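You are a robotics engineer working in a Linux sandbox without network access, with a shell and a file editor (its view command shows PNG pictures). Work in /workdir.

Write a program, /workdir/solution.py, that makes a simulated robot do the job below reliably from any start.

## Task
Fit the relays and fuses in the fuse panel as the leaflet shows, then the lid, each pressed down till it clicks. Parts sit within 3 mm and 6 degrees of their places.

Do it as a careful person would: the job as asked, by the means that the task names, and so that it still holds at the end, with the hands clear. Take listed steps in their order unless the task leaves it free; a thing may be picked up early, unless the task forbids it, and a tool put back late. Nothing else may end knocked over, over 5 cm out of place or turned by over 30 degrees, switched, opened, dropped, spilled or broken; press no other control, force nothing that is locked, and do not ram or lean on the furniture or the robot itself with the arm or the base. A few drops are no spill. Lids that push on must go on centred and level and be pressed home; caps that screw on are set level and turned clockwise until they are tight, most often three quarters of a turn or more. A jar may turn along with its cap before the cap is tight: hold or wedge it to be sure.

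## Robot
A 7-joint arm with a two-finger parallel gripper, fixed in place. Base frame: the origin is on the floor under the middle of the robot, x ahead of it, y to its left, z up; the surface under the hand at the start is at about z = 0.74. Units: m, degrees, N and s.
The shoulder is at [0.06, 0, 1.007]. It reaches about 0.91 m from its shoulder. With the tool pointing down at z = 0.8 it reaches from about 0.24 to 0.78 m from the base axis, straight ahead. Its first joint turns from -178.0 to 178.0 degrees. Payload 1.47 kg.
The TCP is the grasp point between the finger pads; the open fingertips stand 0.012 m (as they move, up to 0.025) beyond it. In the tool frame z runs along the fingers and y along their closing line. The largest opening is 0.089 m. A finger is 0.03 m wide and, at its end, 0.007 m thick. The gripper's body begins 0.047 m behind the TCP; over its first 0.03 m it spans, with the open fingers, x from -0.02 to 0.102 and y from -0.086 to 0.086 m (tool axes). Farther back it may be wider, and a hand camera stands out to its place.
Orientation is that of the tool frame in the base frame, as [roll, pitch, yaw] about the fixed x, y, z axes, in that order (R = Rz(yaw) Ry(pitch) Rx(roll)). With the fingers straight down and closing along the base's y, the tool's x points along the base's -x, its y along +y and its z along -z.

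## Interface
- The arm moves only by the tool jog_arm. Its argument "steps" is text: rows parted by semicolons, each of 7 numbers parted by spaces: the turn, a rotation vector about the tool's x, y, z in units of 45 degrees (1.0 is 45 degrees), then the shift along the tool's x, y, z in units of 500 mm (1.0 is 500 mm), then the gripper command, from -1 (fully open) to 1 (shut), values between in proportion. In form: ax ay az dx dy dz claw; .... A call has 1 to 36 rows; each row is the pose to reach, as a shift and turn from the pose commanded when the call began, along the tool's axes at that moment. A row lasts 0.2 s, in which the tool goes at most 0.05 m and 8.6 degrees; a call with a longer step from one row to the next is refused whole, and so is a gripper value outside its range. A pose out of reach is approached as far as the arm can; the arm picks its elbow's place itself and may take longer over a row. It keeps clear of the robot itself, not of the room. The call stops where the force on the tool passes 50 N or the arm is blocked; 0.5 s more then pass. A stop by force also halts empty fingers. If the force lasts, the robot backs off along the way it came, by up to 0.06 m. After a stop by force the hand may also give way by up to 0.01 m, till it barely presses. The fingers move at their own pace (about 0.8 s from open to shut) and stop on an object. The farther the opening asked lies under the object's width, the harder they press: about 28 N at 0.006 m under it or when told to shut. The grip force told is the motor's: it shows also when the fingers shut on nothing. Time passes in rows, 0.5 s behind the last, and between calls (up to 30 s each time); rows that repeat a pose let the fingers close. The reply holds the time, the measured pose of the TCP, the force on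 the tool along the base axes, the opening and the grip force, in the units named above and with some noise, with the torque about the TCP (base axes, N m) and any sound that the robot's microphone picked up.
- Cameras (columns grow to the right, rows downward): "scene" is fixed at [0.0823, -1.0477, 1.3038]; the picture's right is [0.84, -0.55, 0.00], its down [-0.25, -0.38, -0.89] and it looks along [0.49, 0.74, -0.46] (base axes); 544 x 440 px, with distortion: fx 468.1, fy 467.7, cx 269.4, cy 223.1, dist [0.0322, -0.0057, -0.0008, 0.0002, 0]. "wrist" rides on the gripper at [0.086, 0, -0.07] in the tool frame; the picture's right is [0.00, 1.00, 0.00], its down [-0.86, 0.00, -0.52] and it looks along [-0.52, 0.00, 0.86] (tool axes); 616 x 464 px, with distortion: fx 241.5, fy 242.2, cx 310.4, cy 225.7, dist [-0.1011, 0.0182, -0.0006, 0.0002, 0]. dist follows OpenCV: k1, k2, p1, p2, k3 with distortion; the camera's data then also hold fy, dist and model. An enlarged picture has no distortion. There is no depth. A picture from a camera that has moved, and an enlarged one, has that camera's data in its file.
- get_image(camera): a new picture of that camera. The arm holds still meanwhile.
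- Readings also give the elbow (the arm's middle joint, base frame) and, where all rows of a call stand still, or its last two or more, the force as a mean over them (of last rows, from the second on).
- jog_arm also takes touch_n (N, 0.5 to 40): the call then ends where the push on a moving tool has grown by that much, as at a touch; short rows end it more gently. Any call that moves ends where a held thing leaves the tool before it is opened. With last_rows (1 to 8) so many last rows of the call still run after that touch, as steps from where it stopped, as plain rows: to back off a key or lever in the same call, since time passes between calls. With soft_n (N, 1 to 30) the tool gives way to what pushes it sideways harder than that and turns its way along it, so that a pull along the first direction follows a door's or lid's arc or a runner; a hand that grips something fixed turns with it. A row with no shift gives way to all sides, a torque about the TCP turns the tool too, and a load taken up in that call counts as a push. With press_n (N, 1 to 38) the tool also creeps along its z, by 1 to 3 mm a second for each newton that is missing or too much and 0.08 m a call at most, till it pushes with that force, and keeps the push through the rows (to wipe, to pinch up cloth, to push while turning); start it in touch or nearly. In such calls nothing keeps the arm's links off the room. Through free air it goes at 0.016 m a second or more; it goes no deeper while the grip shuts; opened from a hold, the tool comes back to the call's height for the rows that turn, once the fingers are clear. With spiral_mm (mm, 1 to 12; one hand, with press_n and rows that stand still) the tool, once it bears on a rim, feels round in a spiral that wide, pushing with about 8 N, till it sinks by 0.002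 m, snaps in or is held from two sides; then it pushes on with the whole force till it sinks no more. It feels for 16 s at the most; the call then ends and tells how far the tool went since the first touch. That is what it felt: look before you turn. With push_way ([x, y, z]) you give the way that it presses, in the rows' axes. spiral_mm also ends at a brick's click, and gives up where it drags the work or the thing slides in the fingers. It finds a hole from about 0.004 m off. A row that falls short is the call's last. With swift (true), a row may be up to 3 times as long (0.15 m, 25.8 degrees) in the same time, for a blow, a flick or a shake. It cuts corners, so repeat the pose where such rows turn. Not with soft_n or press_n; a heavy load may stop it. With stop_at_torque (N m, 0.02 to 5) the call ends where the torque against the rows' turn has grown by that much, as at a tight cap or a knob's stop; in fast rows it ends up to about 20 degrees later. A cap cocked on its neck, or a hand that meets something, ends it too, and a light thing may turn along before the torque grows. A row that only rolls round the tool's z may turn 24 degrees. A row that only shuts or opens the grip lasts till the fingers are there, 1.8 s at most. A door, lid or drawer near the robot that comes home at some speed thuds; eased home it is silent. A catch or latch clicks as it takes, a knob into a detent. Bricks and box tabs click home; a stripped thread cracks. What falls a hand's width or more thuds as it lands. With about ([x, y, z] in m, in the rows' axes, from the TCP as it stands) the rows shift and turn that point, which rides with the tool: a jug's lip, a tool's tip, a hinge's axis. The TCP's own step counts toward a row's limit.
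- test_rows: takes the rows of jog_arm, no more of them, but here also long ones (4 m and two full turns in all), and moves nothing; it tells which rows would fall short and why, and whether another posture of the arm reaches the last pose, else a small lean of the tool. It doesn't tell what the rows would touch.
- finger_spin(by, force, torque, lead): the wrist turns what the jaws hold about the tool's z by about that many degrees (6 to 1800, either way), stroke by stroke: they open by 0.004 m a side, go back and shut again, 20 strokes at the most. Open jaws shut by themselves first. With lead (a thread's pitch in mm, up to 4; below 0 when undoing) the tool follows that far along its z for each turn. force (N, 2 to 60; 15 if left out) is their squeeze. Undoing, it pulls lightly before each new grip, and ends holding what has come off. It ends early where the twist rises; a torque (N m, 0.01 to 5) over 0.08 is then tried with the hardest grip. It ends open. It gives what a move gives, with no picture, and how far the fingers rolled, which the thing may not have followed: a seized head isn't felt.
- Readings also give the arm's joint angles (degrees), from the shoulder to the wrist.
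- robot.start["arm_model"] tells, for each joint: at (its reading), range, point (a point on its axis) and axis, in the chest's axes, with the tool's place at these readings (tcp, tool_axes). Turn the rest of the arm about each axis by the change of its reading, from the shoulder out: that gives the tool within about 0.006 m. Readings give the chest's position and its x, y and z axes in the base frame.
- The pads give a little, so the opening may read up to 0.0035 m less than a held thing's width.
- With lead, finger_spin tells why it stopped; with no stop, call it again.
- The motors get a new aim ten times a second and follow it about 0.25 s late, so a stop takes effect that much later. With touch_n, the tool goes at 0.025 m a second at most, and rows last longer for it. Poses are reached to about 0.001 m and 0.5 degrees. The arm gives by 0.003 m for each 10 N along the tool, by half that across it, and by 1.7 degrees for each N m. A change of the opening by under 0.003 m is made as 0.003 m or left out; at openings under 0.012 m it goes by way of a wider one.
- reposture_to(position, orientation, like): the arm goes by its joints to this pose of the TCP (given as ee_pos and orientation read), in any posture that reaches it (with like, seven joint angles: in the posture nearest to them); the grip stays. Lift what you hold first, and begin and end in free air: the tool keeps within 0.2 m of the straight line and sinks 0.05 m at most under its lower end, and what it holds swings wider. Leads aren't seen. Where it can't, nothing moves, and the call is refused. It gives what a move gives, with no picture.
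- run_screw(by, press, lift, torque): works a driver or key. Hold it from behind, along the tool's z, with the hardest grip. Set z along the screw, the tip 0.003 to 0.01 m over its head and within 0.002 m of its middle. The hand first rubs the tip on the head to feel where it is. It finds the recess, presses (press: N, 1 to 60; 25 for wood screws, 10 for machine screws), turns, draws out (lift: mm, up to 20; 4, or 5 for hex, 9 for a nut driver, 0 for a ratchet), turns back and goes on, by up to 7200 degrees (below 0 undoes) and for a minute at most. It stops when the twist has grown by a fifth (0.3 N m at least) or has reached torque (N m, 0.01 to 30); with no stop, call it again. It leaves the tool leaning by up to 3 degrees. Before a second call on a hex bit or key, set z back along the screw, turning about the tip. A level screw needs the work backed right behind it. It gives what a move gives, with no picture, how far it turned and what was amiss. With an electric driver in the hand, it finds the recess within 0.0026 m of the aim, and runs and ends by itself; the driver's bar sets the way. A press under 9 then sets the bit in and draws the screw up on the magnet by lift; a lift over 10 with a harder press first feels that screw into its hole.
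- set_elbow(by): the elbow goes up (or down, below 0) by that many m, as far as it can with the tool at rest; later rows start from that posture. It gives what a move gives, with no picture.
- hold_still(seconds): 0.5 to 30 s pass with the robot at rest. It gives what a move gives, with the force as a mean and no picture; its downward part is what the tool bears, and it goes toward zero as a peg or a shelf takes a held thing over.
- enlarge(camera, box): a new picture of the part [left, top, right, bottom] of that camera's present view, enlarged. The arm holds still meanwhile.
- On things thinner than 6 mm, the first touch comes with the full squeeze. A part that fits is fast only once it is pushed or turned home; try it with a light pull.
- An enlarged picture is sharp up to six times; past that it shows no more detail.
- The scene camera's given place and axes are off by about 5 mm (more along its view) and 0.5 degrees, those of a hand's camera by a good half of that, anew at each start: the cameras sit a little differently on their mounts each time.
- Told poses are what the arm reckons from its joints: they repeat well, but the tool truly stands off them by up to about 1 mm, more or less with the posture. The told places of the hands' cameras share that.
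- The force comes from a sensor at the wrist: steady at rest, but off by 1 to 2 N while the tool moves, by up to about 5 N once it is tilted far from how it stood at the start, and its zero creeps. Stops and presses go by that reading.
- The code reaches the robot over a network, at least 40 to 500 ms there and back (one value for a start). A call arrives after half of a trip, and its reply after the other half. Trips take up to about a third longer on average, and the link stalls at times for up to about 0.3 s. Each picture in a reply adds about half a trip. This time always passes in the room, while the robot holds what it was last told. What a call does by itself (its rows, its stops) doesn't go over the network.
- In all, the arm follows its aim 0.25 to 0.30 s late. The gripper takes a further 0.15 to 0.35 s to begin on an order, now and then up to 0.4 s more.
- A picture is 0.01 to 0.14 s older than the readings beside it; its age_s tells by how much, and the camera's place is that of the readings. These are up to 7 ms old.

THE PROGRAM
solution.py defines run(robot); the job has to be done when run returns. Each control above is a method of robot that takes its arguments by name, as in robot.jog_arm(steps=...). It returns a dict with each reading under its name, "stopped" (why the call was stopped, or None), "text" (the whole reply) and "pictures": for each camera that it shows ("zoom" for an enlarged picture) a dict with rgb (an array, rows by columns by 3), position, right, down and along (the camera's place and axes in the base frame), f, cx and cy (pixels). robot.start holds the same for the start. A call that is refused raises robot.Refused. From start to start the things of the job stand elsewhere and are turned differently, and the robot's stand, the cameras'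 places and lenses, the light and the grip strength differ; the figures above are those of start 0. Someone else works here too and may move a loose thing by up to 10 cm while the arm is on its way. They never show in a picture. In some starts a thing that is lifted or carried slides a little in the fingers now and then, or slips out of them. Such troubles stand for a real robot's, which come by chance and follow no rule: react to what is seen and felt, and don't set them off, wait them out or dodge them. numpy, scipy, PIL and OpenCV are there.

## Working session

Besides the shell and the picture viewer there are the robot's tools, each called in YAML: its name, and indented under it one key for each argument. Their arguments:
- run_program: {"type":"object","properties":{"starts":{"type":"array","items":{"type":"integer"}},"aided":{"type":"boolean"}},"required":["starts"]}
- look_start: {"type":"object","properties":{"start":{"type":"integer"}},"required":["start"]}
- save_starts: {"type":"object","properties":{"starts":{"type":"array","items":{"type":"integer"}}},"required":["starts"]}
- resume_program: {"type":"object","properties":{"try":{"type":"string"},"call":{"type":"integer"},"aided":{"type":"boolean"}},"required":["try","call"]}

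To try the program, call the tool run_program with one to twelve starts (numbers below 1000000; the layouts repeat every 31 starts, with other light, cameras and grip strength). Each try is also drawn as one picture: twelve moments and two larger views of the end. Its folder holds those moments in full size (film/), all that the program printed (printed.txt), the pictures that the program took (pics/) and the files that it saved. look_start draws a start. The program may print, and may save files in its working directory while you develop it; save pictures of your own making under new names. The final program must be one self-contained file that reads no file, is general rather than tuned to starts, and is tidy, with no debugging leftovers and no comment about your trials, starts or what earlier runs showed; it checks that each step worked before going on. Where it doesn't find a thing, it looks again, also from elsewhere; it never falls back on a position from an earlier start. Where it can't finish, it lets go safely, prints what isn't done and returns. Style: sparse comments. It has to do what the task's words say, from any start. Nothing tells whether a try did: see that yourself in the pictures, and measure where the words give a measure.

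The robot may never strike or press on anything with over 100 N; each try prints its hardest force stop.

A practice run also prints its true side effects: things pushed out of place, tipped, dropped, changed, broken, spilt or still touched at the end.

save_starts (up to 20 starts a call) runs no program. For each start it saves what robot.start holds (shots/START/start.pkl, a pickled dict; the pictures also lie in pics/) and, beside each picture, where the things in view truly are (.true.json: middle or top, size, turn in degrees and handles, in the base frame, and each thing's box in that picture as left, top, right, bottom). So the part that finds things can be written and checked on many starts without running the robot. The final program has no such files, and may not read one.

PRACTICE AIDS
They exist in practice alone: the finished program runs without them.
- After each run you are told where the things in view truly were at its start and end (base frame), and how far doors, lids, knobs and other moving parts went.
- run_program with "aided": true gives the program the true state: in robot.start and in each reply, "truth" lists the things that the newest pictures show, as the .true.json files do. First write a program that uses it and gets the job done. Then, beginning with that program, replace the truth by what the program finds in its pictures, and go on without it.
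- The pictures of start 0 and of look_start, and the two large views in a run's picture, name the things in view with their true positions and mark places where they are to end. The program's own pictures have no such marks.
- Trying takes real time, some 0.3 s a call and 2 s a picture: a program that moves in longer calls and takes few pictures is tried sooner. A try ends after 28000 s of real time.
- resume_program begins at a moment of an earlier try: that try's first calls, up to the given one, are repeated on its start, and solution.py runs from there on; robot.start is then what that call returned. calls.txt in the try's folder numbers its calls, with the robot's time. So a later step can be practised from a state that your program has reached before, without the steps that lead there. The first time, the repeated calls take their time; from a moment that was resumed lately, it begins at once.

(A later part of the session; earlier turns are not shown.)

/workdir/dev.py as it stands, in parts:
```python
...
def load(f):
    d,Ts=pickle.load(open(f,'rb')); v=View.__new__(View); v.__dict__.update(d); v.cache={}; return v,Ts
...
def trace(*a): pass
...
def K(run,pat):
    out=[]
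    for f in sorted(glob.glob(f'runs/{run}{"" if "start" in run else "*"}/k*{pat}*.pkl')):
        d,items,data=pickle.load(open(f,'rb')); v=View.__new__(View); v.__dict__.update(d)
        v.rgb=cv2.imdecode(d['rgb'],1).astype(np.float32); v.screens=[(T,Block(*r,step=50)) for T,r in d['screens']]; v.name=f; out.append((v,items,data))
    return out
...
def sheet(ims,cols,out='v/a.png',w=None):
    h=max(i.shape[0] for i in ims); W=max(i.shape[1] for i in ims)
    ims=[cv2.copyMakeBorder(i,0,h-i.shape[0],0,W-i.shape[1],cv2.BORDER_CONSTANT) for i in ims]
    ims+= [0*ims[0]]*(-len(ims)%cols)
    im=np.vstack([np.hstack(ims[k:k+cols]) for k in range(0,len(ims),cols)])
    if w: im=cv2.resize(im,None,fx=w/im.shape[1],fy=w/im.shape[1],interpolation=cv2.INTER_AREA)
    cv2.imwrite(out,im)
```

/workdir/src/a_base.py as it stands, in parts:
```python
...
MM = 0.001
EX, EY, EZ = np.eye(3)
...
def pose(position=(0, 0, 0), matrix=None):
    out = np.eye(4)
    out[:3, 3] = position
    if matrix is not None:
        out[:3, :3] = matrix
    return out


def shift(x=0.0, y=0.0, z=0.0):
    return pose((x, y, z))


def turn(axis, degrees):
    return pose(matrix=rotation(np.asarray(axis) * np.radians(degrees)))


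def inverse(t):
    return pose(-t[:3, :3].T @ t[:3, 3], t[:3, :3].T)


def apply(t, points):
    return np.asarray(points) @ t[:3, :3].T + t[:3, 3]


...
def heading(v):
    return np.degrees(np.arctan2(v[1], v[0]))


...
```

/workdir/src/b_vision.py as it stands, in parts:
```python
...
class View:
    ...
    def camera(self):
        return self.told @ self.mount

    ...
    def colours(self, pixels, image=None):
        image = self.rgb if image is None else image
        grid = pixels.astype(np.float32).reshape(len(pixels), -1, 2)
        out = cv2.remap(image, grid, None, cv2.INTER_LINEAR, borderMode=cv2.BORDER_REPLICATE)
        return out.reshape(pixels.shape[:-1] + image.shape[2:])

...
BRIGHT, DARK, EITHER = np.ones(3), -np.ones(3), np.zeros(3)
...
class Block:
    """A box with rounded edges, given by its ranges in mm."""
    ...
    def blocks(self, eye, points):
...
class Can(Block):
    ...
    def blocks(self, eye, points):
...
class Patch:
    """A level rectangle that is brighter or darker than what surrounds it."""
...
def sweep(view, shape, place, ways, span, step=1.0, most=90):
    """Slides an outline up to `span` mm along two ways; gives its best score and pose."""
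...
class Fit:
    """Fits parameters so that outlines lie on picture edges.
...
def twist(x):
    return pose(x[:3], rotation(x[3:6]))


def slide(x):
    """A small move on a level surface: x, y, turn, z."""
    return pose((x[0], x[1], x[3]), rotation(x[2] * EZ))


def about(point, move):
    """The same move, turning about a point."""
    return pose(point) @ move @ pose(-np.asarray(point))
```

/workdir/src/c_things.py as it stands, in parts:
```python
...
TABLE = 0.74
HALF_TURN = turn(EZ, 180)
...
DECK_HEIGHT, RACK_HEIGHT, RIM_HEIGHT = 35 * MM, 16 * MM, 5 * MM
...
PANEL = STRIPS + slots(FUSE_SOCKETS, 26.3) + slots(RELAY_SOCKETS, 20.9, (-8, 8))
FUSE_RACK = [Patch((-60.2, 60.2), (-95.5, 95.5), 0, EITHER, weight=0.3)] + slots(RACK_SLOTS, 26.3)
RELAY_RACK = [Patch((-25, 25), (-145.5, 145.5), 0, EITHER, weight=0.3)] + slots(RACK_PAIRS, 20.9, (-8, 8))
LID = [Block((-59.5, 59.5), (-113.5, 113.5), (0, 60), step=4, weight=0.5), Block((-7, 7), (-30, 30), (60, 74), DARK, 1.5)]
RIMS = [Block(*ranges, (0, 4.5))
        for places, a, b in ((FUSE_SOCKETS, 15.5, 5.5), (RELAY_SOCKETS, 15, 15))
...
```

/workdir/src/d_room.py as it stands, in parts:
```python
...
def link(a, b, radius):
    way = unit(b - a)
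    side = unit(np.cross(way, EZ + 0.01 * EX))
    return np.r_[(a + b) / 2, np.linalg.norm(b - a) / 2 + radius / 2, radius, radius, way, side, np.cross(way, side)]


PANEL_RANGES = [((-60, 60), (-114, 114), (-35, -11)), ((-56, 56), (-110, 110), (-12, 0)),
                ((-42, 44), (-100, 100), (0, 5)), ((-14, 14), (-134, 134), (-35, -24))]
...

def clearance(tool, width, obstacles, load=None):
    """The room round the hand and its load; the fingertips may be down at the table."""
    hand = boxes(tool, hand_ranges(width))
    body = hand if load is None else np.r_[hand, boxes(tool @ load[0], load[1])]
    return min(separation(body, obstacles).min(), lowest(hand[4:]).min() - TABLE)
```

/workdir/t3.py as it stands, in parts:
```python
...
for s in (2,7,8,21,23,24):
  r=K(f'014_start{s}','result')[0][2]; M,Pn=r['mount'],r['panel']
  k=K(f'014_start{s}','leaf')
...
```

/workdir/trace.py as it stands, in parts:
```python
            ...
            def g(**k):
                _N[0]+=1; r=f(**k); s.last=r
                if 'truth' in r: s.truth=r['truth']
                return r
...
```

View /workdir/v/b.png

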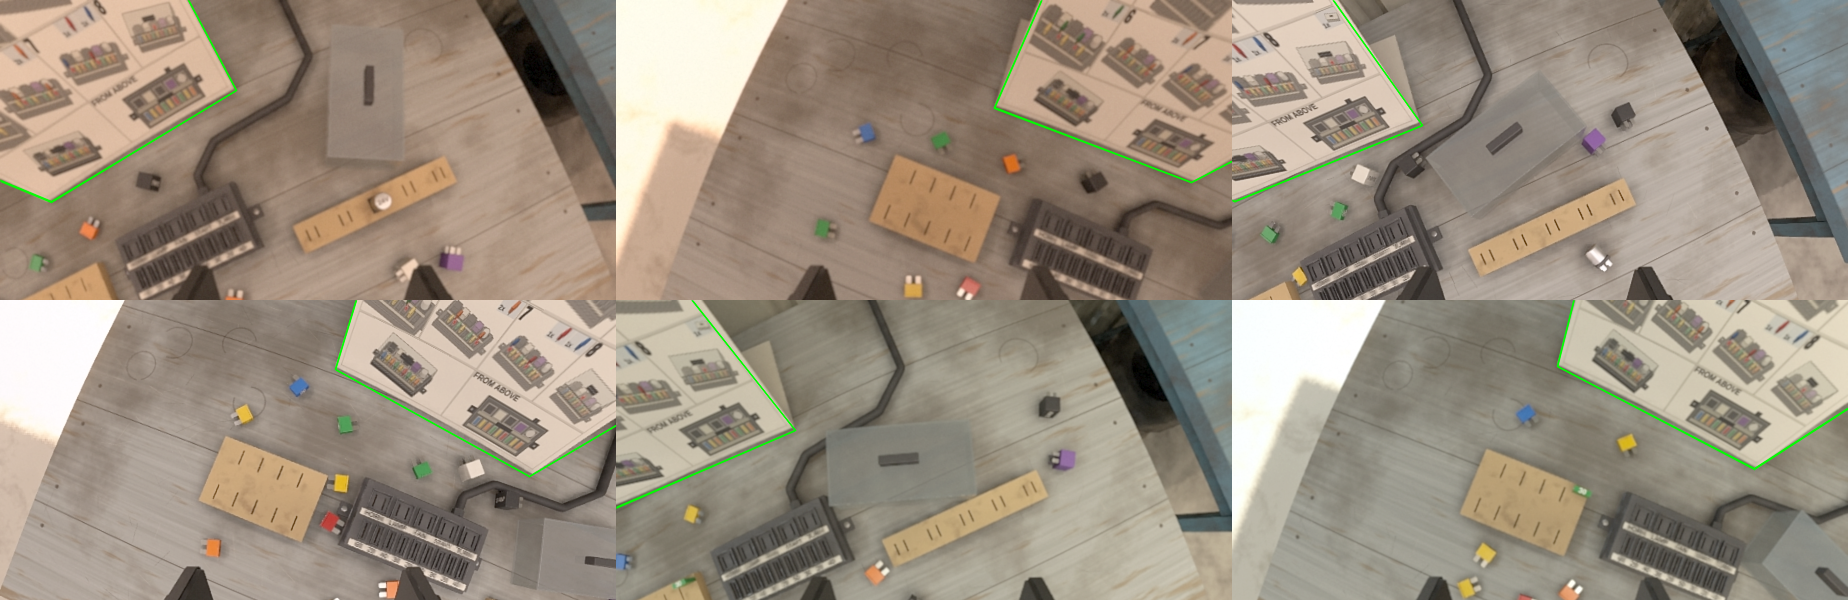

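```bash
cd /workdir
python3 - <<'E'
s=open('src/c_things.py').read()
s=s.replace('''LID = [Block((-59.5, 59.5), (-113.5, 113.5), (0, 60), step=4, weight=0.5), Block((-7, 7), (-30, 30), (60, 74), DARK, 1.5)]
''','''LID = [Block((-59.5, 59.5), (-113.5, 113.5), (0, 60), step=4, weight=0.3),
       Block((-7, 7), (-30, 30), (60, 74), DARK, 1.5)]
LEAFLET = [Patch((0, 297), (-210, 210), 0, BRIGHT, step=5)]
''')
open('src/c_things.py','w').write(s)

s=open('src/d_room.py').read()
i=s.index('PANEL_RANGES'); j=s.index('def clearance')
s=s[:i]+'''CABLE = np.array([(56, -60, -22), (100, -60, -25), (148, -108, -28), (163, -260, -28), (225, -332, -28),
                  (600, -335, -28)]) * MM
RANGES = {"panel": [((-60, 60), (-114, 114), (-35, -11)), ((-56, 56), (-110, 110), (-12, 0)),
                    ((-42, 44), (-100, 100), (0, 5)), ((-14, 14), (-134, 134), (-35, -24))],
          "fuse rack": [((-60.2, 60.2), (-95.5, 95.5), (-16, 0))],
          "relay rack": [((-25, 25), (-145.5, 145.5), (-16, 0))],
          "leaflet": [((0, 297), (-210, 210), (-130, 0))],
          "lid": [((-59.5, 59.5), (-113.5, 113.5), (0, 60)), ((-7, 7), (-30, 30), (60, 74))]}


class Room:
    """What is known to stand on the table: poses of the large things, loose parts and seated parts."""

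    def __init__(self):
        self.things, self.parts, self.seated = {}, [], []

    def large_boxes(self, without=None):
        rows = [boxes(place, RANGES[name]) for name, place in self.things.items() if name != without]
        if "panel" in self.things:
            cable = apply(self.things["panel"], CABLE)
            rows.append([link(a, b, 7 * MM) for a, b in zip(cable, cable[1:])])
        return np.concatenate([np.zeros((0, 15))] + rows)

    def boxes(self, without=None):
        rows = [boxes(part.place, part.ranges) for part in self.parts + self.seated if part is not without]
        return np.concatenate([self.large_boxes(without)] + rows)


'''+s[j:]
open('src/d_room.py','w').write(s)
E
cat > src/f_finding.py <<'E'


# ----------------------------------------------------------------- finding

def screens_of(rows, margin=0.0):
    """Boxes as things that hide what lies behind them."""
    return [(pose(row[:3], row[6:].reshape(3, 3).T), Block(*np.outer(row[3:6] / MM + margin, (-1, 1)), step=500))
            for row in rows]


class Plan:
    """A view laid flat on a level plane: rows run along x, columns along y."""

    CELL = 3 * MM

    def __init__(self, view, height):
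        x, y = np.arange(0.15, 1.0, self.CELL), np.arange(-0.9, 0.9, self.CELL)
        self.points = np.stack(np.broadcast_arrays(x[:, None], y[None], height), -1)
        self.eye = view.camera[:3, 3]
        seen = apply(inverse(view.camera), self.points)
        pixels = view.pixels(seen)
        self.valid = view.inside(pixels, 2) & (seen[..., 2] > 0.55 * np.linalg.norm(seen, axis=2))
        self.valid &= ~self.covered(view.screens, 4)
        self.log = np.log(view.colours(pixels) + 8)

    def covered(self, screens, margin):
        """Which cells lie behind these things, or within so many cells of that."""
        out = np.zeros(self.valid.shape, bool)
        points = self.points[self.valid]
        for place, solid in screens:
            back = inverse(place)
            out[self.valid] |= solid.blocks(apply(back, self.eye), apply(back, points))
        return cv2.dilate(out.astype(np.uint8), np.ones((2 * margin + 1,) * 2)) > 0

    def match(self, tone, layers, yaws, count):
        """The poses at which a pattern, given as (x range, y range, value) in mm, agrees best with the plan."""
        image = self.log @ np.array(tone)
        image = np.where(self.valid, image, np.median(image[self.valid])).astype(np.float32)
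        half = int(max(np.hypot(np.abs(x).max(), np.abs(y).max()) for x, y, _ in layers) * MM / self.CELL) + 1
        ticks = np.arange(-half, half + 1) * self.CELL / MM
        grid = np.stack(np.broadcast_arrays(ticks[:, None], ticks[None], 0), -1)
        best, turns = np.full(image.shape, -np.inf), np.zeros(image.shape)
        for yaw in yaws:
            u, v, _ = np.moveaxis(apply(turn(EZ, -yaw), grid), -1, 0)
            pattern, used = np.zeros(u.shape, np.float32), np.zeros(u.shape, np.float32)
            for x, y, value in layers:
                inside = (u > x[0]) & (u < x[1]) & (v > y[0]) & (v < y[1])
                pattern[inside], used[inside] = value, 1
            pattern = (pattern - pattern.sum() / used.sum()) * used
            used /= used.sum()
            spread = np.sqrt(np.maximum(cv2.filter2D(image ** 2, -1, used) - cv2.filter2D(image, -1, used) ** 2, 0))
            score = cv2.filter2D(image, -1, pattern * used) / (spread + 0.05) / np.sqrt((pattern ** 2 * used).sum())
            turns[score > best] = yaw
            best = np.maximum(best, score)
        return [pose(self.points[at]) @ turn(EZ, turns[at])
                for _, at in peaks(best * self.valid, 0.03 / self.CELL, 0.3)[:count]]


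def peaks(image, apart, least):
    """Local maxima with their indices, the highest first."""
    size = 2 * int(apart / 2) + 1
    image = image.astype(np.float32)
    tops = np.argwhere((image >= cv2.dilate(image, np.ones((size, size)))) & (image > least))
    found = []
    for at in sorted(map(tuple, tops), key=lambda at: -image[at]):
        if all(np.hypot(at[0] - b[0], at[1] - b[1]) > apart for _, b in found):
            found.append((float(image[at]), at))
    return found


def fit_level(view, shape, place, span=8, angles=(-3, 0, 3), height=0.001):
    """Fits a thing that stands level near a pose; gives the fit and the pose."""
    middle = place[:3, 3]
    guesses = [sweep(view, shape, about(middle, turn(EZ, a)) @ place, (EX, EY), span, max(span / 10, 1), 200)
               for a in angles]
    place = max(guesses, key=lambda g: g[0])[1]
    fit = Fit(lambda x: [(view, shape, about(middle, slide(x)) @ place)], (0.003, 0.003, 0.04, height))
    return fit, about(middle, slide(fit.x)) @ place


def plain(x, y, value, margin=15):
    return [((-x - margin, x + margin), (-y - margin, y + margin), 0), ((-x, x), (-y, y), value)]


class Fixture:
    """How a large thing looks: a rough pattern of one tone at some height, and its edges."""

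    def __init__(self, shape, pattern, tone, height, yaws, frames=(np.eye(4),), count=2, span=8):
        self.shape, self.pattern, self.tone, self.height = shape, pattern, tone, TABLE + height
        self.yaws, self.frames, self.count, self.span = yaws, frames, count, span

    def find(self, view, screens=()):
        """Fits, as (fit, pose), at the places where the pattern shows."""
        plan = Plan(view, self.height)
        plan.valid &= ~plan.covered(screens, 1)
        if plan.valid.sum() < 500:
            return []
        return [fit_level(view, self.shape, place @ frame, self.span)
                for place in plan.match(self.tone, self.pattern, self.yaws, self.count) for frame in self.frames]


GREY, WOOD = (0.33, 0.34, 0.33), (2, 0, -2)
FIXTURES = {
    "panel": Fixture(PANEL, plain(56, 110, -1) + [((x - 5, x + 5), (-105, 105), 0.6) for x in (-49.5, 3.5)],
                     GREY, DECK_HEIGHT, range(0, 360, 5)),
    "fuse rack": Fixture(FUSE_RACK, plain(60, 95, 1), WOOD, RACK_HEIGHT, range(0, 180, 5), (np.eye(4), HALF_TURN)),
    "relay rack": Fixture(RELAY_RACK, plain(25, 145, 1), WOOD, RACK_HEIGHT, range(0, 180, 5)),
    "leaflet": Fixture(LEAFLET, [((-24, 21), (-250, 250), 0), ((0, 21), (-214, 214), 1)], GREY, 0,
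                       range(-45, 46, 3), (turn(EY, -63),), span=20),
    "lid": Fixture(LID, plain(9, 32, -1), GREY, 68 * MM, range(0, 180, 6), (shift(z=-68 * MM),), count=4)}


def fit_free(view, shape, place):
    """Fits a level thing, allowing for a camera that is somewhat off."""
    place = fit_level(view, shape, place, 10, (-1.5, 0, 1.5), 0.004)[1]
    fit = Fit(lambda x: [(view, shape, place @ twist(x))], (0.003, 0.003, 0.004, 0.015, 0.015, 0.015))
    return fit, place @ twist(fit.x)


def calibrate(sightings):
    """The camera's true mount and the panel's pose, from views of the panel and its fitted poses."""
    marks = np.array([(x, y, 0) for x in (-45, 35) for y in (-90, 0, 90)]) * MM
    first = sightings[0][1]
    start = pose((*first[:2, 3], TABLE + DECK_HEIGHT)) @ turn(EZ, heading(first[:3, 0]))
    spread = np.array([0.004] * 3 + [0.01] * 3 + [0.02, 0.02, 0.05, 0.0003])

    def misses(x):
        out = [x]
        x = x * spread
        for view, place in sightings:
            seen = apply(inverse(view.camera) @ place, marks)
            model = apply(inverse(view.told @ twist(x)) @ start @ slide(x[6:]), marks)
            out.append((model[:, :2] * seen[:, 2:] / model[:, 2:] - seen[:, :2]).ravel() / (0.6 * MM))
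        return np.concatenate(out)

    best = least_squares(misses, np.zeros(10))
    trace("calibrate rms", 0.6 * np.sqrt(np.mean(best.fun[10:] ** 2)))  # DEV
    return twist(best.x * spread), start @ slide((best.x * spread)[6:])
E
cat > t4.py <<'E'
from dev import *
import time
R={}
for s in (2,7,8,21,23,24):
  r=K(f'014_start{s}','result')[0][2]; M,Pn=r['mount'],r['panel']
  lid=[d['truth'] for v,_,d in K(f'014_start{s}','part') if 'lid' in d['truth']['name']][0]
  print(s,'lid truth',lid['centre'],lid['yaw'],lid['tilt'])
  vs=[v for v,_,d in K(f'014_start{s}','over')]
  room=Room(); room.things['panel']=Pn
  for v in vs: v.mount=M
  for n in ('fuse rack','relay rack','leaflet','lid'):
    t=time.time(); sc=screens_of(room.large_boxes())
    F=sorted((f for v in vs for f in FIXTURES[n].find(v,sc)),key=lambda f:-f[0].evidence)
    room.things[n]=F[0][1]
    print('  ',n,f'{time.time()-t:.1f}s',' | '.join(f"{f.support:.2f} {f.evidence:.0f} {T[0,3]*1e3:.1f} {T[1,3]*1e3:.1f} {heading(T[:3,0]):.1f}" for f,T in F[:5]))
  R[s]=M,room.things
pickle.dump(R,open('rooms14.pkl','wb'))
E
python3 t4.py
```

```text
2 lid truth [0.729, -0.572, 0.777] -138.0 0
   fuse rack 5.5s 0.96 200 635.3 171.1 0.1 | 0.92 169 635.7 170.6 0.1 | 0.82 149 635.4 171.4 0.0 | 0.72 102 635.6 171.6 0.1 | 0.51 35 635.5 154.2 -179.9
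   relay rack 6.1s 0.89 157 580.8 -419.1 0.1 | 0.85 147 580.9 -419.6 0.1 | 0.70 90 580.5 -418.9 0.1 | 0.33 -12 580.8 -385.3 0.2 | 0.32 -26 600.0 126.7 -0.3
   leaflet 4.8s 0.93 70 860.5 -107.1 1.6 | 0.93 63 860.7 -107.7 1.7 | 1.00 62 862.7 -107.7 1.7 | 1.00 38 864.8 -106.3 1.6 | 0.61 27 863.3 -158.5 1.6
   lid 5.0s 0.81 68 729.9 -571.2 131.8 | 0.74 59 729.0 -571.1 131.3 | 0.59 29 576.7 -73.6 -1.3 | 0.61 28 896.7 -435.5 87.9 | 0.58 25 805.9 -334.8 40.6
7 lid truth [0.7, -0.424, 0.777] 153.0 0
   fuse rack 5.2s 0.66 89 584.7 221.5 -0.0 | 0.64 88 584.7 219.9 0.1 | 0.65 77 584.1 219.4 0.1 | 0.57 59 584.6 220.6 0.0 | 0.51 34 584.2 204.2 -180.0
   relay rack 6.1s 0.63 75 529.3 -369.0 0.2 | 0.62 73 529.8 -370.6 0.1 | 0.49 28 529.9 -369.9 0.1 | 0.50 19 529.9 -352.8 -0.0 | 0.41 2 529.7 -248.7 -0.0
   leaflet 4.4s 0.94 62 814.6 -21.3 4.1 | 0.83 60 815.5 -21.0 4.0 | 0.89 57 815.9 -20.9 4.0 | 0.99 36 819.4 -22.1 4.1 | 0.60 25 813.1 34.9 4.0
   lid 4.8s 0.75 61 698.2 -423.5 63.1 | 0.73 50 699.5 -423.8 62.5 | 0.66 45 699.5 -424.0 62.2 | 0.40 -0 366.1 -706.1 162.4 | 0.37 -3 948.7 -330.2 86.5
8 lid truth [0.68, -0.258, 0.777] -76.0 0
   fuse rack 5.2s 0.94 193 586.2 320.5 -0.0 | 0.95 191 586.1 320.1 -0.0 | 0.79 131 586.5 321.0 -0.1 | 0.58 61 586.0 283.8 0.1 | 0.46 19 586.4 284.1 -0.1
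   relay rack 5.9s 0.89 166 531.3 -269.9 -0.0 | 0.87 150 531.5 -269.8 0.0 | 0.79 116 531.1 -269.7 -0.0 | 0.47 21 530.6 -252.8 -0.0 | 0.42 7 531.0 -313.3 -0.1
   leaflet 4.3s 0.89 68 826.8 77.4 -5.6 | 0.93 66 826.2 77.9 -5.6 | 1.00 53 830.4 76.9 -5.6 | 0.89 52 828.1 77.8 -5.6 | 0.29 -3 334.3 -23.3 -0.0
   lid 4.5s 0.86 80 681.0 -258.0 14.0 | 0.81 69 680.5 -258.5 13.8 | 0.81 60 681.1 -257.9 14.0 | 0.81 39 680.0 -255.3 14.1 | 0.64 26 903.8 -280.8 87.4
21 lid truth [0.708, -0.365, 0.777] 100.0 0
   fuse rack 5.4s 0.96 194 585.0 370.3 0.1 | 0.90 179 584.8 370.6 0.1 | 0.71 101 584.8 371.1 0.0 | 0.52 40 584.8 353.8 -179.9 | 0.31 -30 585.0 370.3 -179.8
   relay rack 6.1s 0.89 165 531.1 -219.6 0.1 | 0.87 146 531.1 -219.2 0.1 | 0.83 133 530.6 -220.4 0.1 | 0.77 106 530.8 -220.7 0.1 | 0.46 19 530.6 -176.6 0.1
   leaflet 4.3s 0.86 63 818.9 204.3 -4.7 | 0.85 60 818.6 205.9 -4.7 | 0.97 58 822.2 205.3 -4.6 | 0.73 29 820.2 205.3 -4.8 | 0.54 19 197.7 -372.2 0.3
   lid 4.6s 0.86 79 709.4 -364.0 10.2 | 0.84 79 708.9 -363.9 10.0 | 0.83 59 709.1 -364.5 10.1 | 0.66 29 928.0 -237.1 87.9 | 0.60 27 846.4 -233.9 87.9
23 lid truth [0.651, -0.256, 0.777] -110.0 0
   fuse rack 5.2s 0.75 126 585.2 270.6 -0.3 | 0.67 92 584.1 270.0 -0.3 | 0.66 88 586.7 270.5 -0.2 | 0.64 72 588.2 269.6 -0.3 | 0.50 32 588.2 252.0 179.6
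   relay rack 6.0s 0.77 125 530.2 -319.9 -0.3 | 0.70 98 531.1 -321.4 -0.3 | 0.66 78 528.7 -319.4 -0.3 | 0.53 39 529.1 -260.5 -0.4 | 0.47 17 527.2 -302.6 -0.3
   leaflet 4.4s 0.87 65 830.6 100.8 -4.8 | 0.91 64 829.1 102.0 -4.8 | 1.00 55 831.8 100.6 -4.7 | 0.85 48 833.6 100.7 -4.8 | 0.54 19 837.7 173.5 -4.8
   lid 4.6s 0.79 68 650.1 -255.9 160.0 | 0.77 64 652.3 -257.8 159.3 | 0.78 62 651.5 -256.6 159.5 | 0.75 48 648.4 -254.9 160.0 | 0.50 14 528.4 86.8 -0.4
24 lid truth [0.344, -0.27, 0.777] -91.0 0
   fuse rack 5.1s 0.63 81 587.6 323.7 0.5 | 0.59 63 585.9 321.4 0.4 | 0.54 51 586.7 323.4 0.5 | 0.55 40 584.7 303.4 -179.6 | 0.50 35 588.0 288.9 0.5
   relay rack 6.0s 0.66 90 533.6 -269.6 0.4 | 0.66 81 535.2 -269.3 0.4 | 0.63 74 532.4 -269.5 0.4 | 0.48 24 536.1 -249.6 0.5 | 0.42 6 535.6 -315.0 0.4
   leaflet 4.2s 0.86 63 838.5 81.9 0.5 | 0.91 61 839.2 84.8 0.5 | 0.92 55 840.0 82.2 0.4 | 0.99 49 844.0 84.9 0.6 | 0.41 1 199.5 -423.5 0.6
   lid 4.7s 0.85 69 346.8 -271.2 179.6 | 0.59 25 843.4 -275.7 87.7 | 0.62 24 902.9 -277.8 88.1 | 0.44 5 535.4 30.6 0.6 | 0.40 0 756.4 -162.9 40.4
```

```bash
cd /workdir && cat > src/g_parts.py <<'E'


# ------------------------------------------------------------- loose parts

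def local_median(image, known, size):
    """The median round each cell, with unknown cells filled in from the known ones."""
    weight = known.astype(np.float32)[..., None]
    blurred = cv2.GaussianBlur(np.dstack([image * weight, weight]), (0, 0), size / 2)
    filled = np.where(known[..., None], image, blurred[..., :3] / (blurred[..., 3:] + 1e-9))
    return cv2.medianBlur(np.clip((filled - 2) * 70, 0, 255).astype(np.uint8), size) / 70 + 2


def oddness(view, room):
    """How much each spot of the table and the racks differs from its surroundings, and how well it is seen."""
    plan = Plan(view, TABLE + RACK_HEIGHT)
    known = plan.valid & ~plan.covered(screens_of(room.large_boxes()), 1)
    change = plan.log - local_median(plan.log, known, 31)
    for name in {"fuse rack", "relay rack"} & set(room.things):
        x, y, _ = np.abs(np.moveaxis(apply(inverse(room.things[name]), plan.points), -1, 0)) / MM
        top = (x < RANGES[name][0][0][1] - 3) & (y < RANGES[name][0][1][1] - 3) & plan.valid
        top &= ~plan.covered(screens_of(room.large_boxes(name)), 1)
        if top.any():
            change[top] = (cv2.medianBlur(plan.log, 3) - np.median(plan.log[top], axis=0))[top]
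            known |= top
    light = change.mean(2)
    odd = np.minimum(np.abs(light) + 1.5 * np.linalg.norm(change - light[..., None], axis=2), 0.5)
    seen = cv2.GaussianBlur(known.astype(np.float32), (0, 0), 2.7)
    return cv2.GaussianBlur((odd * known).astype(np.float32), (0, 0), 2.7), seen, plan.points


def spots_to_see(views, room, least=0.1):
    """Places where something small seems to lie, as (score, point), the plainest first."""
    odd, seen, points = zip(*(oddness(view, room) for view in views))
    score = sum(odd) / (sum(seen) + 0.25)
    radius = np.linalg.norm(points[0][..., :2], axis=2)
    score *= (radius > 0.25) & (radius < 0.95)
    return [(value, points[0][at]) for value, at in peaks(score, 0.024 / Plan.CELL, least)]
E
cat > t5.py <<'E'
from dev import *
import time
R=pickle.load(open('rooms14.pkl','rb')); ims=[]
for s in (2,7,8,21,23,24):
  M,things=R[s]; room=Room(); room.things=things
  vs=[v for v,_,d in K(f'014_start{s}','over')]
  for v in vs: v.mount=M
  tr=[d['truth'] for v,_,d in K(f'014_start{s}','part') if 'lid' not in d['truth']['name']]
  t=time.time(); S=spots_to_see(vs,room); print(s,time.time()-t,len(S))
  out=[]
  for sc,p in S[:30]:
    n=min(tr,key=lambda t:np.linalg.norm(t['centre'][:2]-p[:2])); d=np.linalg.norm(n['centre'][:2]-p[:2])
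    out.append(f"{sc:.2f}:{n['name'][:3]}{d*1e3:.0f}" if d<.022 else f"{sc:.2f}:X({p[0]:.2f},{p[1]:.2f})")
  print('  ',' '.join(out))
  odd,seen,pts=zip(*(oddness(v,room) for v in vs)); sc=sum(odd)/(sum(seen)+.25)
  im=cv2.applyColorMap(np.clip(sc*500,0,255).astype(np.uint8)[::-1,::-1].copy(),cv2.COLORMAP_INFERNO); ims.append(im)
sheet(ims,3)
E
python3 t5.py
```

```text
2 2.503538131713867 99
   0.44:bla9 0.42:pur8 0.42:bla10 0.42:yel10 0.42:ora13 0.41:X(0.87,-0.29) 0.41:X(0.80,-0.22) 0.41:yel0 0.41:X(0.65,0.02) 0.41:red9 0.40:X(0.80,-0.28) 0.40:X(0.80,-0.31) 0.40:X(0.81,-0.33) 0.40:yel7 0.40:X(0.86,0.08) 0.39:X(0.86,0.03) 0.39:gre6 0.39:whi4 0.38:X(0.33,-0.86) 0.38:fla6 0.38:X(0.87,-0.13) 0.37:ora4 0.37:X(0.86,-0.19) 0.36:X(0.86,-0.10) 0.36:X(0.86,-0.41) 0.36:gre5 0.35:X(0.35,-0.88) 0.35:blu6 0.33:X(0.65,-0.22) 0.32:X(0.24,-0.29)
7 2.501652717590332 100
   0.45:bla4 0.43:fla2 0.43:pur6 0.43:ora9 0.42:blu8 0.42:yel8 0.42:X(0.74,-0.17) 0.41:bla6 0.41:gre2 0.41:red4 0.40:ora4 0.40:X(0.75,-0.26) 0.40:X(0.83,-0.20) 0.40:X(0.75,-0.22) 0.39:gre1 0.39:X(0.81,0.17) 0.38:X(0.30,-0.81) 0.38:X(0.81,0.14) 0.38:yel2 0.38:yel2 0.37:X(0.32,-0.84) 0.37:X(0.61,0.07) 0.36:X(0.23,-0.88) 0.36:X(0.83,-0.37) 0.36:X(0.43,-0.83) 0.36:X(0.86,-0.38) 0.35:X(0.27,-0.85) 0.35:whi5 0.35:X(0.81,0.10) 0.35:X(0.60,-0.17)
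8 2.2420706748962402 110
   0.45:bla16 0.44:pur9 0.44:bla7 0.44:red5 0.43:yel10 0.42:yel10 0.42:yel4 0.41:ora9 0.41:blu11 0.41:X(0.81,-0.10) 0.41:X(0.30,-0.74) 0.40:gre8 0.39:X(0.64,-0.70) 0.39:gre7 0.39:X(0.85,-0.28) 0.39:ora6 0.38:fla3 0.38:whi5 0.37:X(0.43,-0.75) 0.37:X(0.85,0.27) 0.36:X(0.60,-0.07) 0.36:X(0.60,-0.71) 0.36:X(0.27,-0.78) 0.35:X(0.69,-0.65) 0.35:X(0.76,-0.19) 0.35:X(0.23,-0.79) 0.35:X(0.82,-0.05) 0.35:X(0.77,-0.22) 0.33:X(0.84,0.18) 0.32:X(0.36,-0.80)
21 2.303110361099243 113
   0.44:blu14 0.44:pur9 0.42:yel6 0.42:X(0.74,-0.02) 0.42:ora1 0.42:X(0.28,-0.73) 0.41:X(0.84,0.39) 0.41:red10 0.41:ora7 0.41:yel10 0.41:gre12 0.41:gre7 0.41:X(0.30,-0.69) 0.40:X(0.76,-0.11) 0.40:whi4 0.40:yel8 0.39:X(0.83,-0.22) 0.38:X(0.44,-0.70) 0.38:X(0.86,-0.23) 0.38:X(0.92,-0.23) 0.38:X(0.24,-0.73) 0.38:X(0.61,-0.02) 0.38:X(0.64,-0.68) 0.38:X(0.81,0.02) 0.37:bla3 0.37:X(0.19,-0.26) 0.36:fla4 0.35:X(0.71,-0.63) 0.34:X(0.57,-0.70) 0.33:X(0.68,0.05)
23 2.3919003009796143 99
   0.44:bla4 0.44:pur11 0.42:yel12 0.42:yel2 0.42:yel3 0.42:blu0 0.41:X(0.85,0.29) 0.41:X(0.74,-0.11) 0.41:ora5 0.41:X(0.30,-0.77) 0.40:X(0.76,-0.25) 0.40:ora1 0.38:X(0.61,0.12) 0.38:bla6 0.38:X(0.43,-0.79) 0.38:X(0.28,-0.82) 0.38:X(0.81,-0.32) 0.37:red7 0.37:X(0.82,-0.09) 0.37:X(0.37,-0.83) 0.37:X(0.78,-0.28) 0.37:gre11 0.36:gre9 0.36:X(0.23,-0.83) 0.36:X(0.86,-0.33) 0.36:X(0.51,0.29) 0.35:fla8 0.35:whi4 0.35:X(0.59,-0.74) 0.35:X(0.60,-0.12)
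24 2.3739840984344482 103
   0.45:pur1 0.44:bla10 0.44:bla9 0.43:yel9 0.42:yel4 0.42:yel6 0.42:ora7 0.41:X(0.31,-0.74) 0.41:whi4 0.41:X(0.75,-0.07) 0.41:gre4 0.41:ora6 0.39:X(0.29,-0.78) 0.39:X(0.60,0.17) 0.39:X(0.76,-0.16) 0.38:red6 0.38:X(0.86,-0.28) 0.38:X(0.83,-0.27) 0.38:gre5 0.37:X(0.43,-0.75) 0.37:blu5 0.37:X(0.84,-0.10) 0.36:X(0.61,-0.07) 0.36:X(0.61,-0.72) 0.35:X(0.24,-0.79) 0.34:X(0.84,0.28) 0.34:X(0.64,-0.70) 0.33:X(0.38,-0.79) 0.33:X(0.50,-0.75) 0.31:X(0.68,0.00)
```

View /workdir/v/a.png

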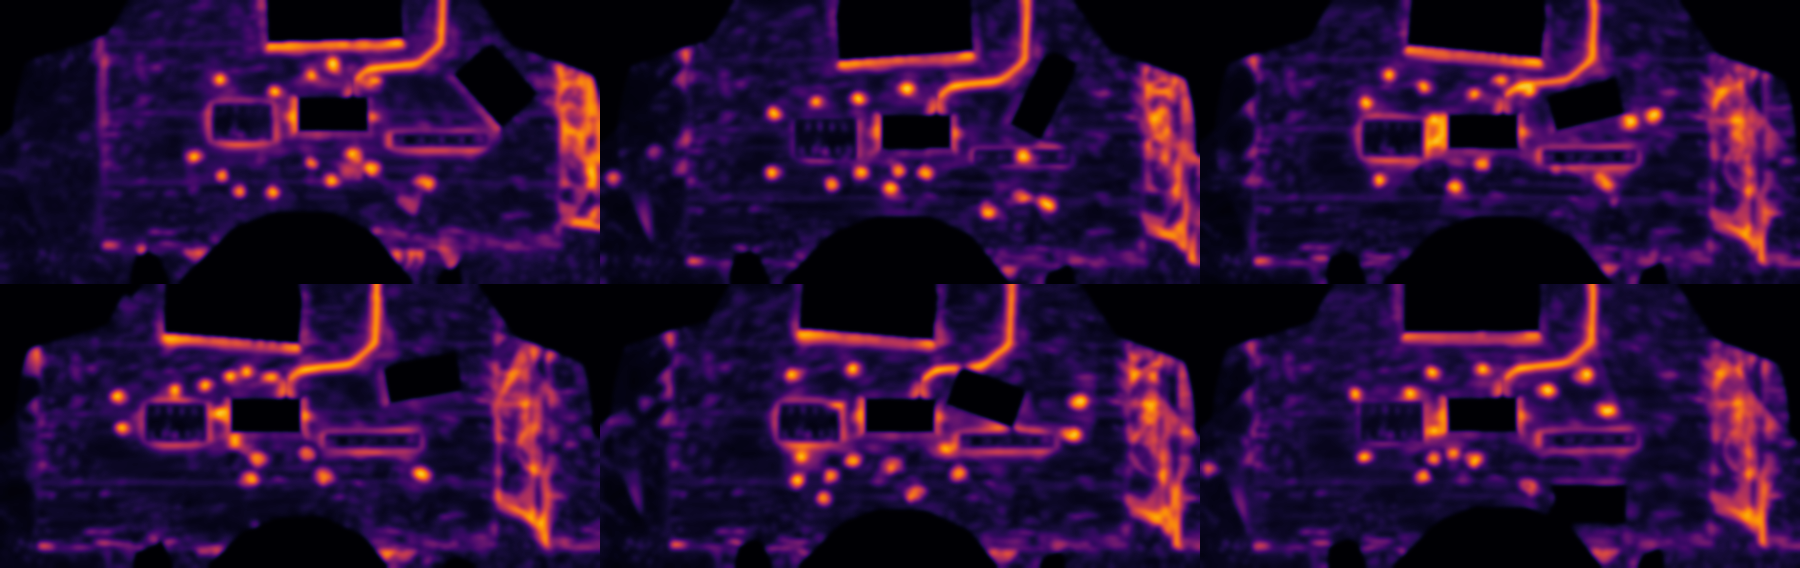

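```bash
cd /workdir && python3 - <<'E'
s=open('src/f_finding.py').read()
s=s.replace('''        points = self.points[self.valid]
        for place''','''        rays = self.points[self.valid] - self.eye
        points = self.eye + rays * (TABLE - self.eye[2]) / rays[:, 2:]
        for place''').replace('Which cells lie behind these things, or within so many cells of that.','Which cells show these things, or lie within so many cells of that.')
open('src/f_finding.py','w').write(s)
s=open('src/g_parts.py').read()
s=s.replace('''    radius = np''','''    clutter = cv2.medianBlur(np.clip(score * 400, 0, 255).astype(np.uint8), 31) / 400
    score -= 1.5 * clutter
    radius = np''').replace('plan.covered(screens_of(room.large_boxes()), 1)','plan.covered(screens_of(room.large_boxes(), 2), 1)')
open('src/g_parts.py','w').write(s)
E
python3 t5.py
```

```text
2 2.494473457336426 22
   0.30:red9 0.29:yel10 0.27:gre5 0.26:ora11 0.25:ora4 0.25:yel10 0.25:yel3 0.23:blu6 0.23:whi2 0.23:pur1 0.20:X(0.24,0.30) 0.20:bla8 0.19:X(0.25,0.47) 0.18:bla14 0.17:X(0.26,0.57) 0.17:X(0.23,-0.29) 0.16:gre6 0.16:X(0.21,-0.46) 0.13:fla8 0.12:X(0.24,-0.34) 0.11:X(0.31,-0.23) 0.11:X(0.37,-0.34)
7 2.3769521713256836 24
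   0.33:gre2 0.31:ora9 0.30:blu8 0.30:pur6 0.30:yel2 0.29:ora4 0.28:bla6 0.27:red4 0.26:fla1 0.25:gre1 0.25:bla9 0.25:yel8 0.22:X(0.22,0.62) 0.21:whi5 0.20:yel6 0.14:X(0.18,-0.32) 0.14:X(0.55,0.74) 0.13:X(0.68,-0.13) 0.12:X(0.23,-0.88) 0.12:X(0.58,0.64) 0.11:X(0.35,-0.74) 0.11:X(0.33,0.76) 0.10:X(0.74,-0.27) 0.10:X(0.50,0.65)
8 2.3095462322235107 22
   0.29:ora9 0.27:yel4 0.27:gre8 0.27:bla9 0.25:blu11 0.25:bla7 0.25:yel10 0.25:gre9 0.24:pur9 0.22:yel10 0.22:ora8 0.22:X(0.64,0.17) 0.22:whi3 0.21:X(0.22,0.72) 0.20:fla3 0.19:X(0.74,-0.18) 0.17:X(0.19,-0.32) 0.16:X(0.22,-0.79) 0.15:red5 0.12:X(0.49,-0.17) 0.10:X(0.36,-0.64) 0.10:X(0.46,0.74)
21 2.32231068611145 23
   0.30:yel6 0.29:gre6 0.29:pur9 0.28:gre10 0.26:red11 0.25:yel6 0.25:blu8 0.24:fla1 0.24:ora2 0.21:bla8 0.20:yel10 0.20:X(0.21,0.77) 0.20:ora7 0.18:X(0.20,0.25) 0.17:bla3 0.17:whi6 0.17:X(0.19,-0.26) 0.14:X(0.23,-0.74) 0.14:X(0.37,-0.59) 0.14:X(0.67,0.02) 0.13:X(0.20,0.29) 0.13:X(0.54,-0.60) 0.12:X(0.44,-0.60)
23 2.3625035285949707 26
   0.28:pur12 0.28:yel3 0.28:yel3 0.28:bla4 0.28:gre9 0.27:blu0 0.27:bla6 0.27:ora1 0.25:red7 0.24:gre6 0.23:X(0.22,0.67) 0.22:fla11 0.22:ora5 0.20:yel10 0.19:whi4 0.18:X(0.22,-0.83) 0.16:X(0.74,-0.13) 0.15:X(0.68,-0.08) 0.14:X(0.67,-0.04) 0.12:X(0.36,-0.69) 0.12:X(0.83,-0.12) 0.12:X(0.20,-0.28) 0.11:X(0.19,-0.33) 0.11:X(0.60,0.70) 0.10:X(0.74,-0.26) 0.10:X(0.22,-0.48)
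24 2.2895193099975586 18
   0.32:bla10 0.29:ora5 0.29:yel4 0.29:gre6 0.28:bla10 0.27:red6 0.27:whi4 0.26:yel10 0.24:pur1 0.22:ora4 0.21:yel11 0.20:blu5 0.19:gre5 0.18:fla17 0.17:X(0.21,0.72) 0.17:X(0.23,-0.79) 0.11:X(0.36,-0.64) 0.10:X(0.20,-0.29)
```

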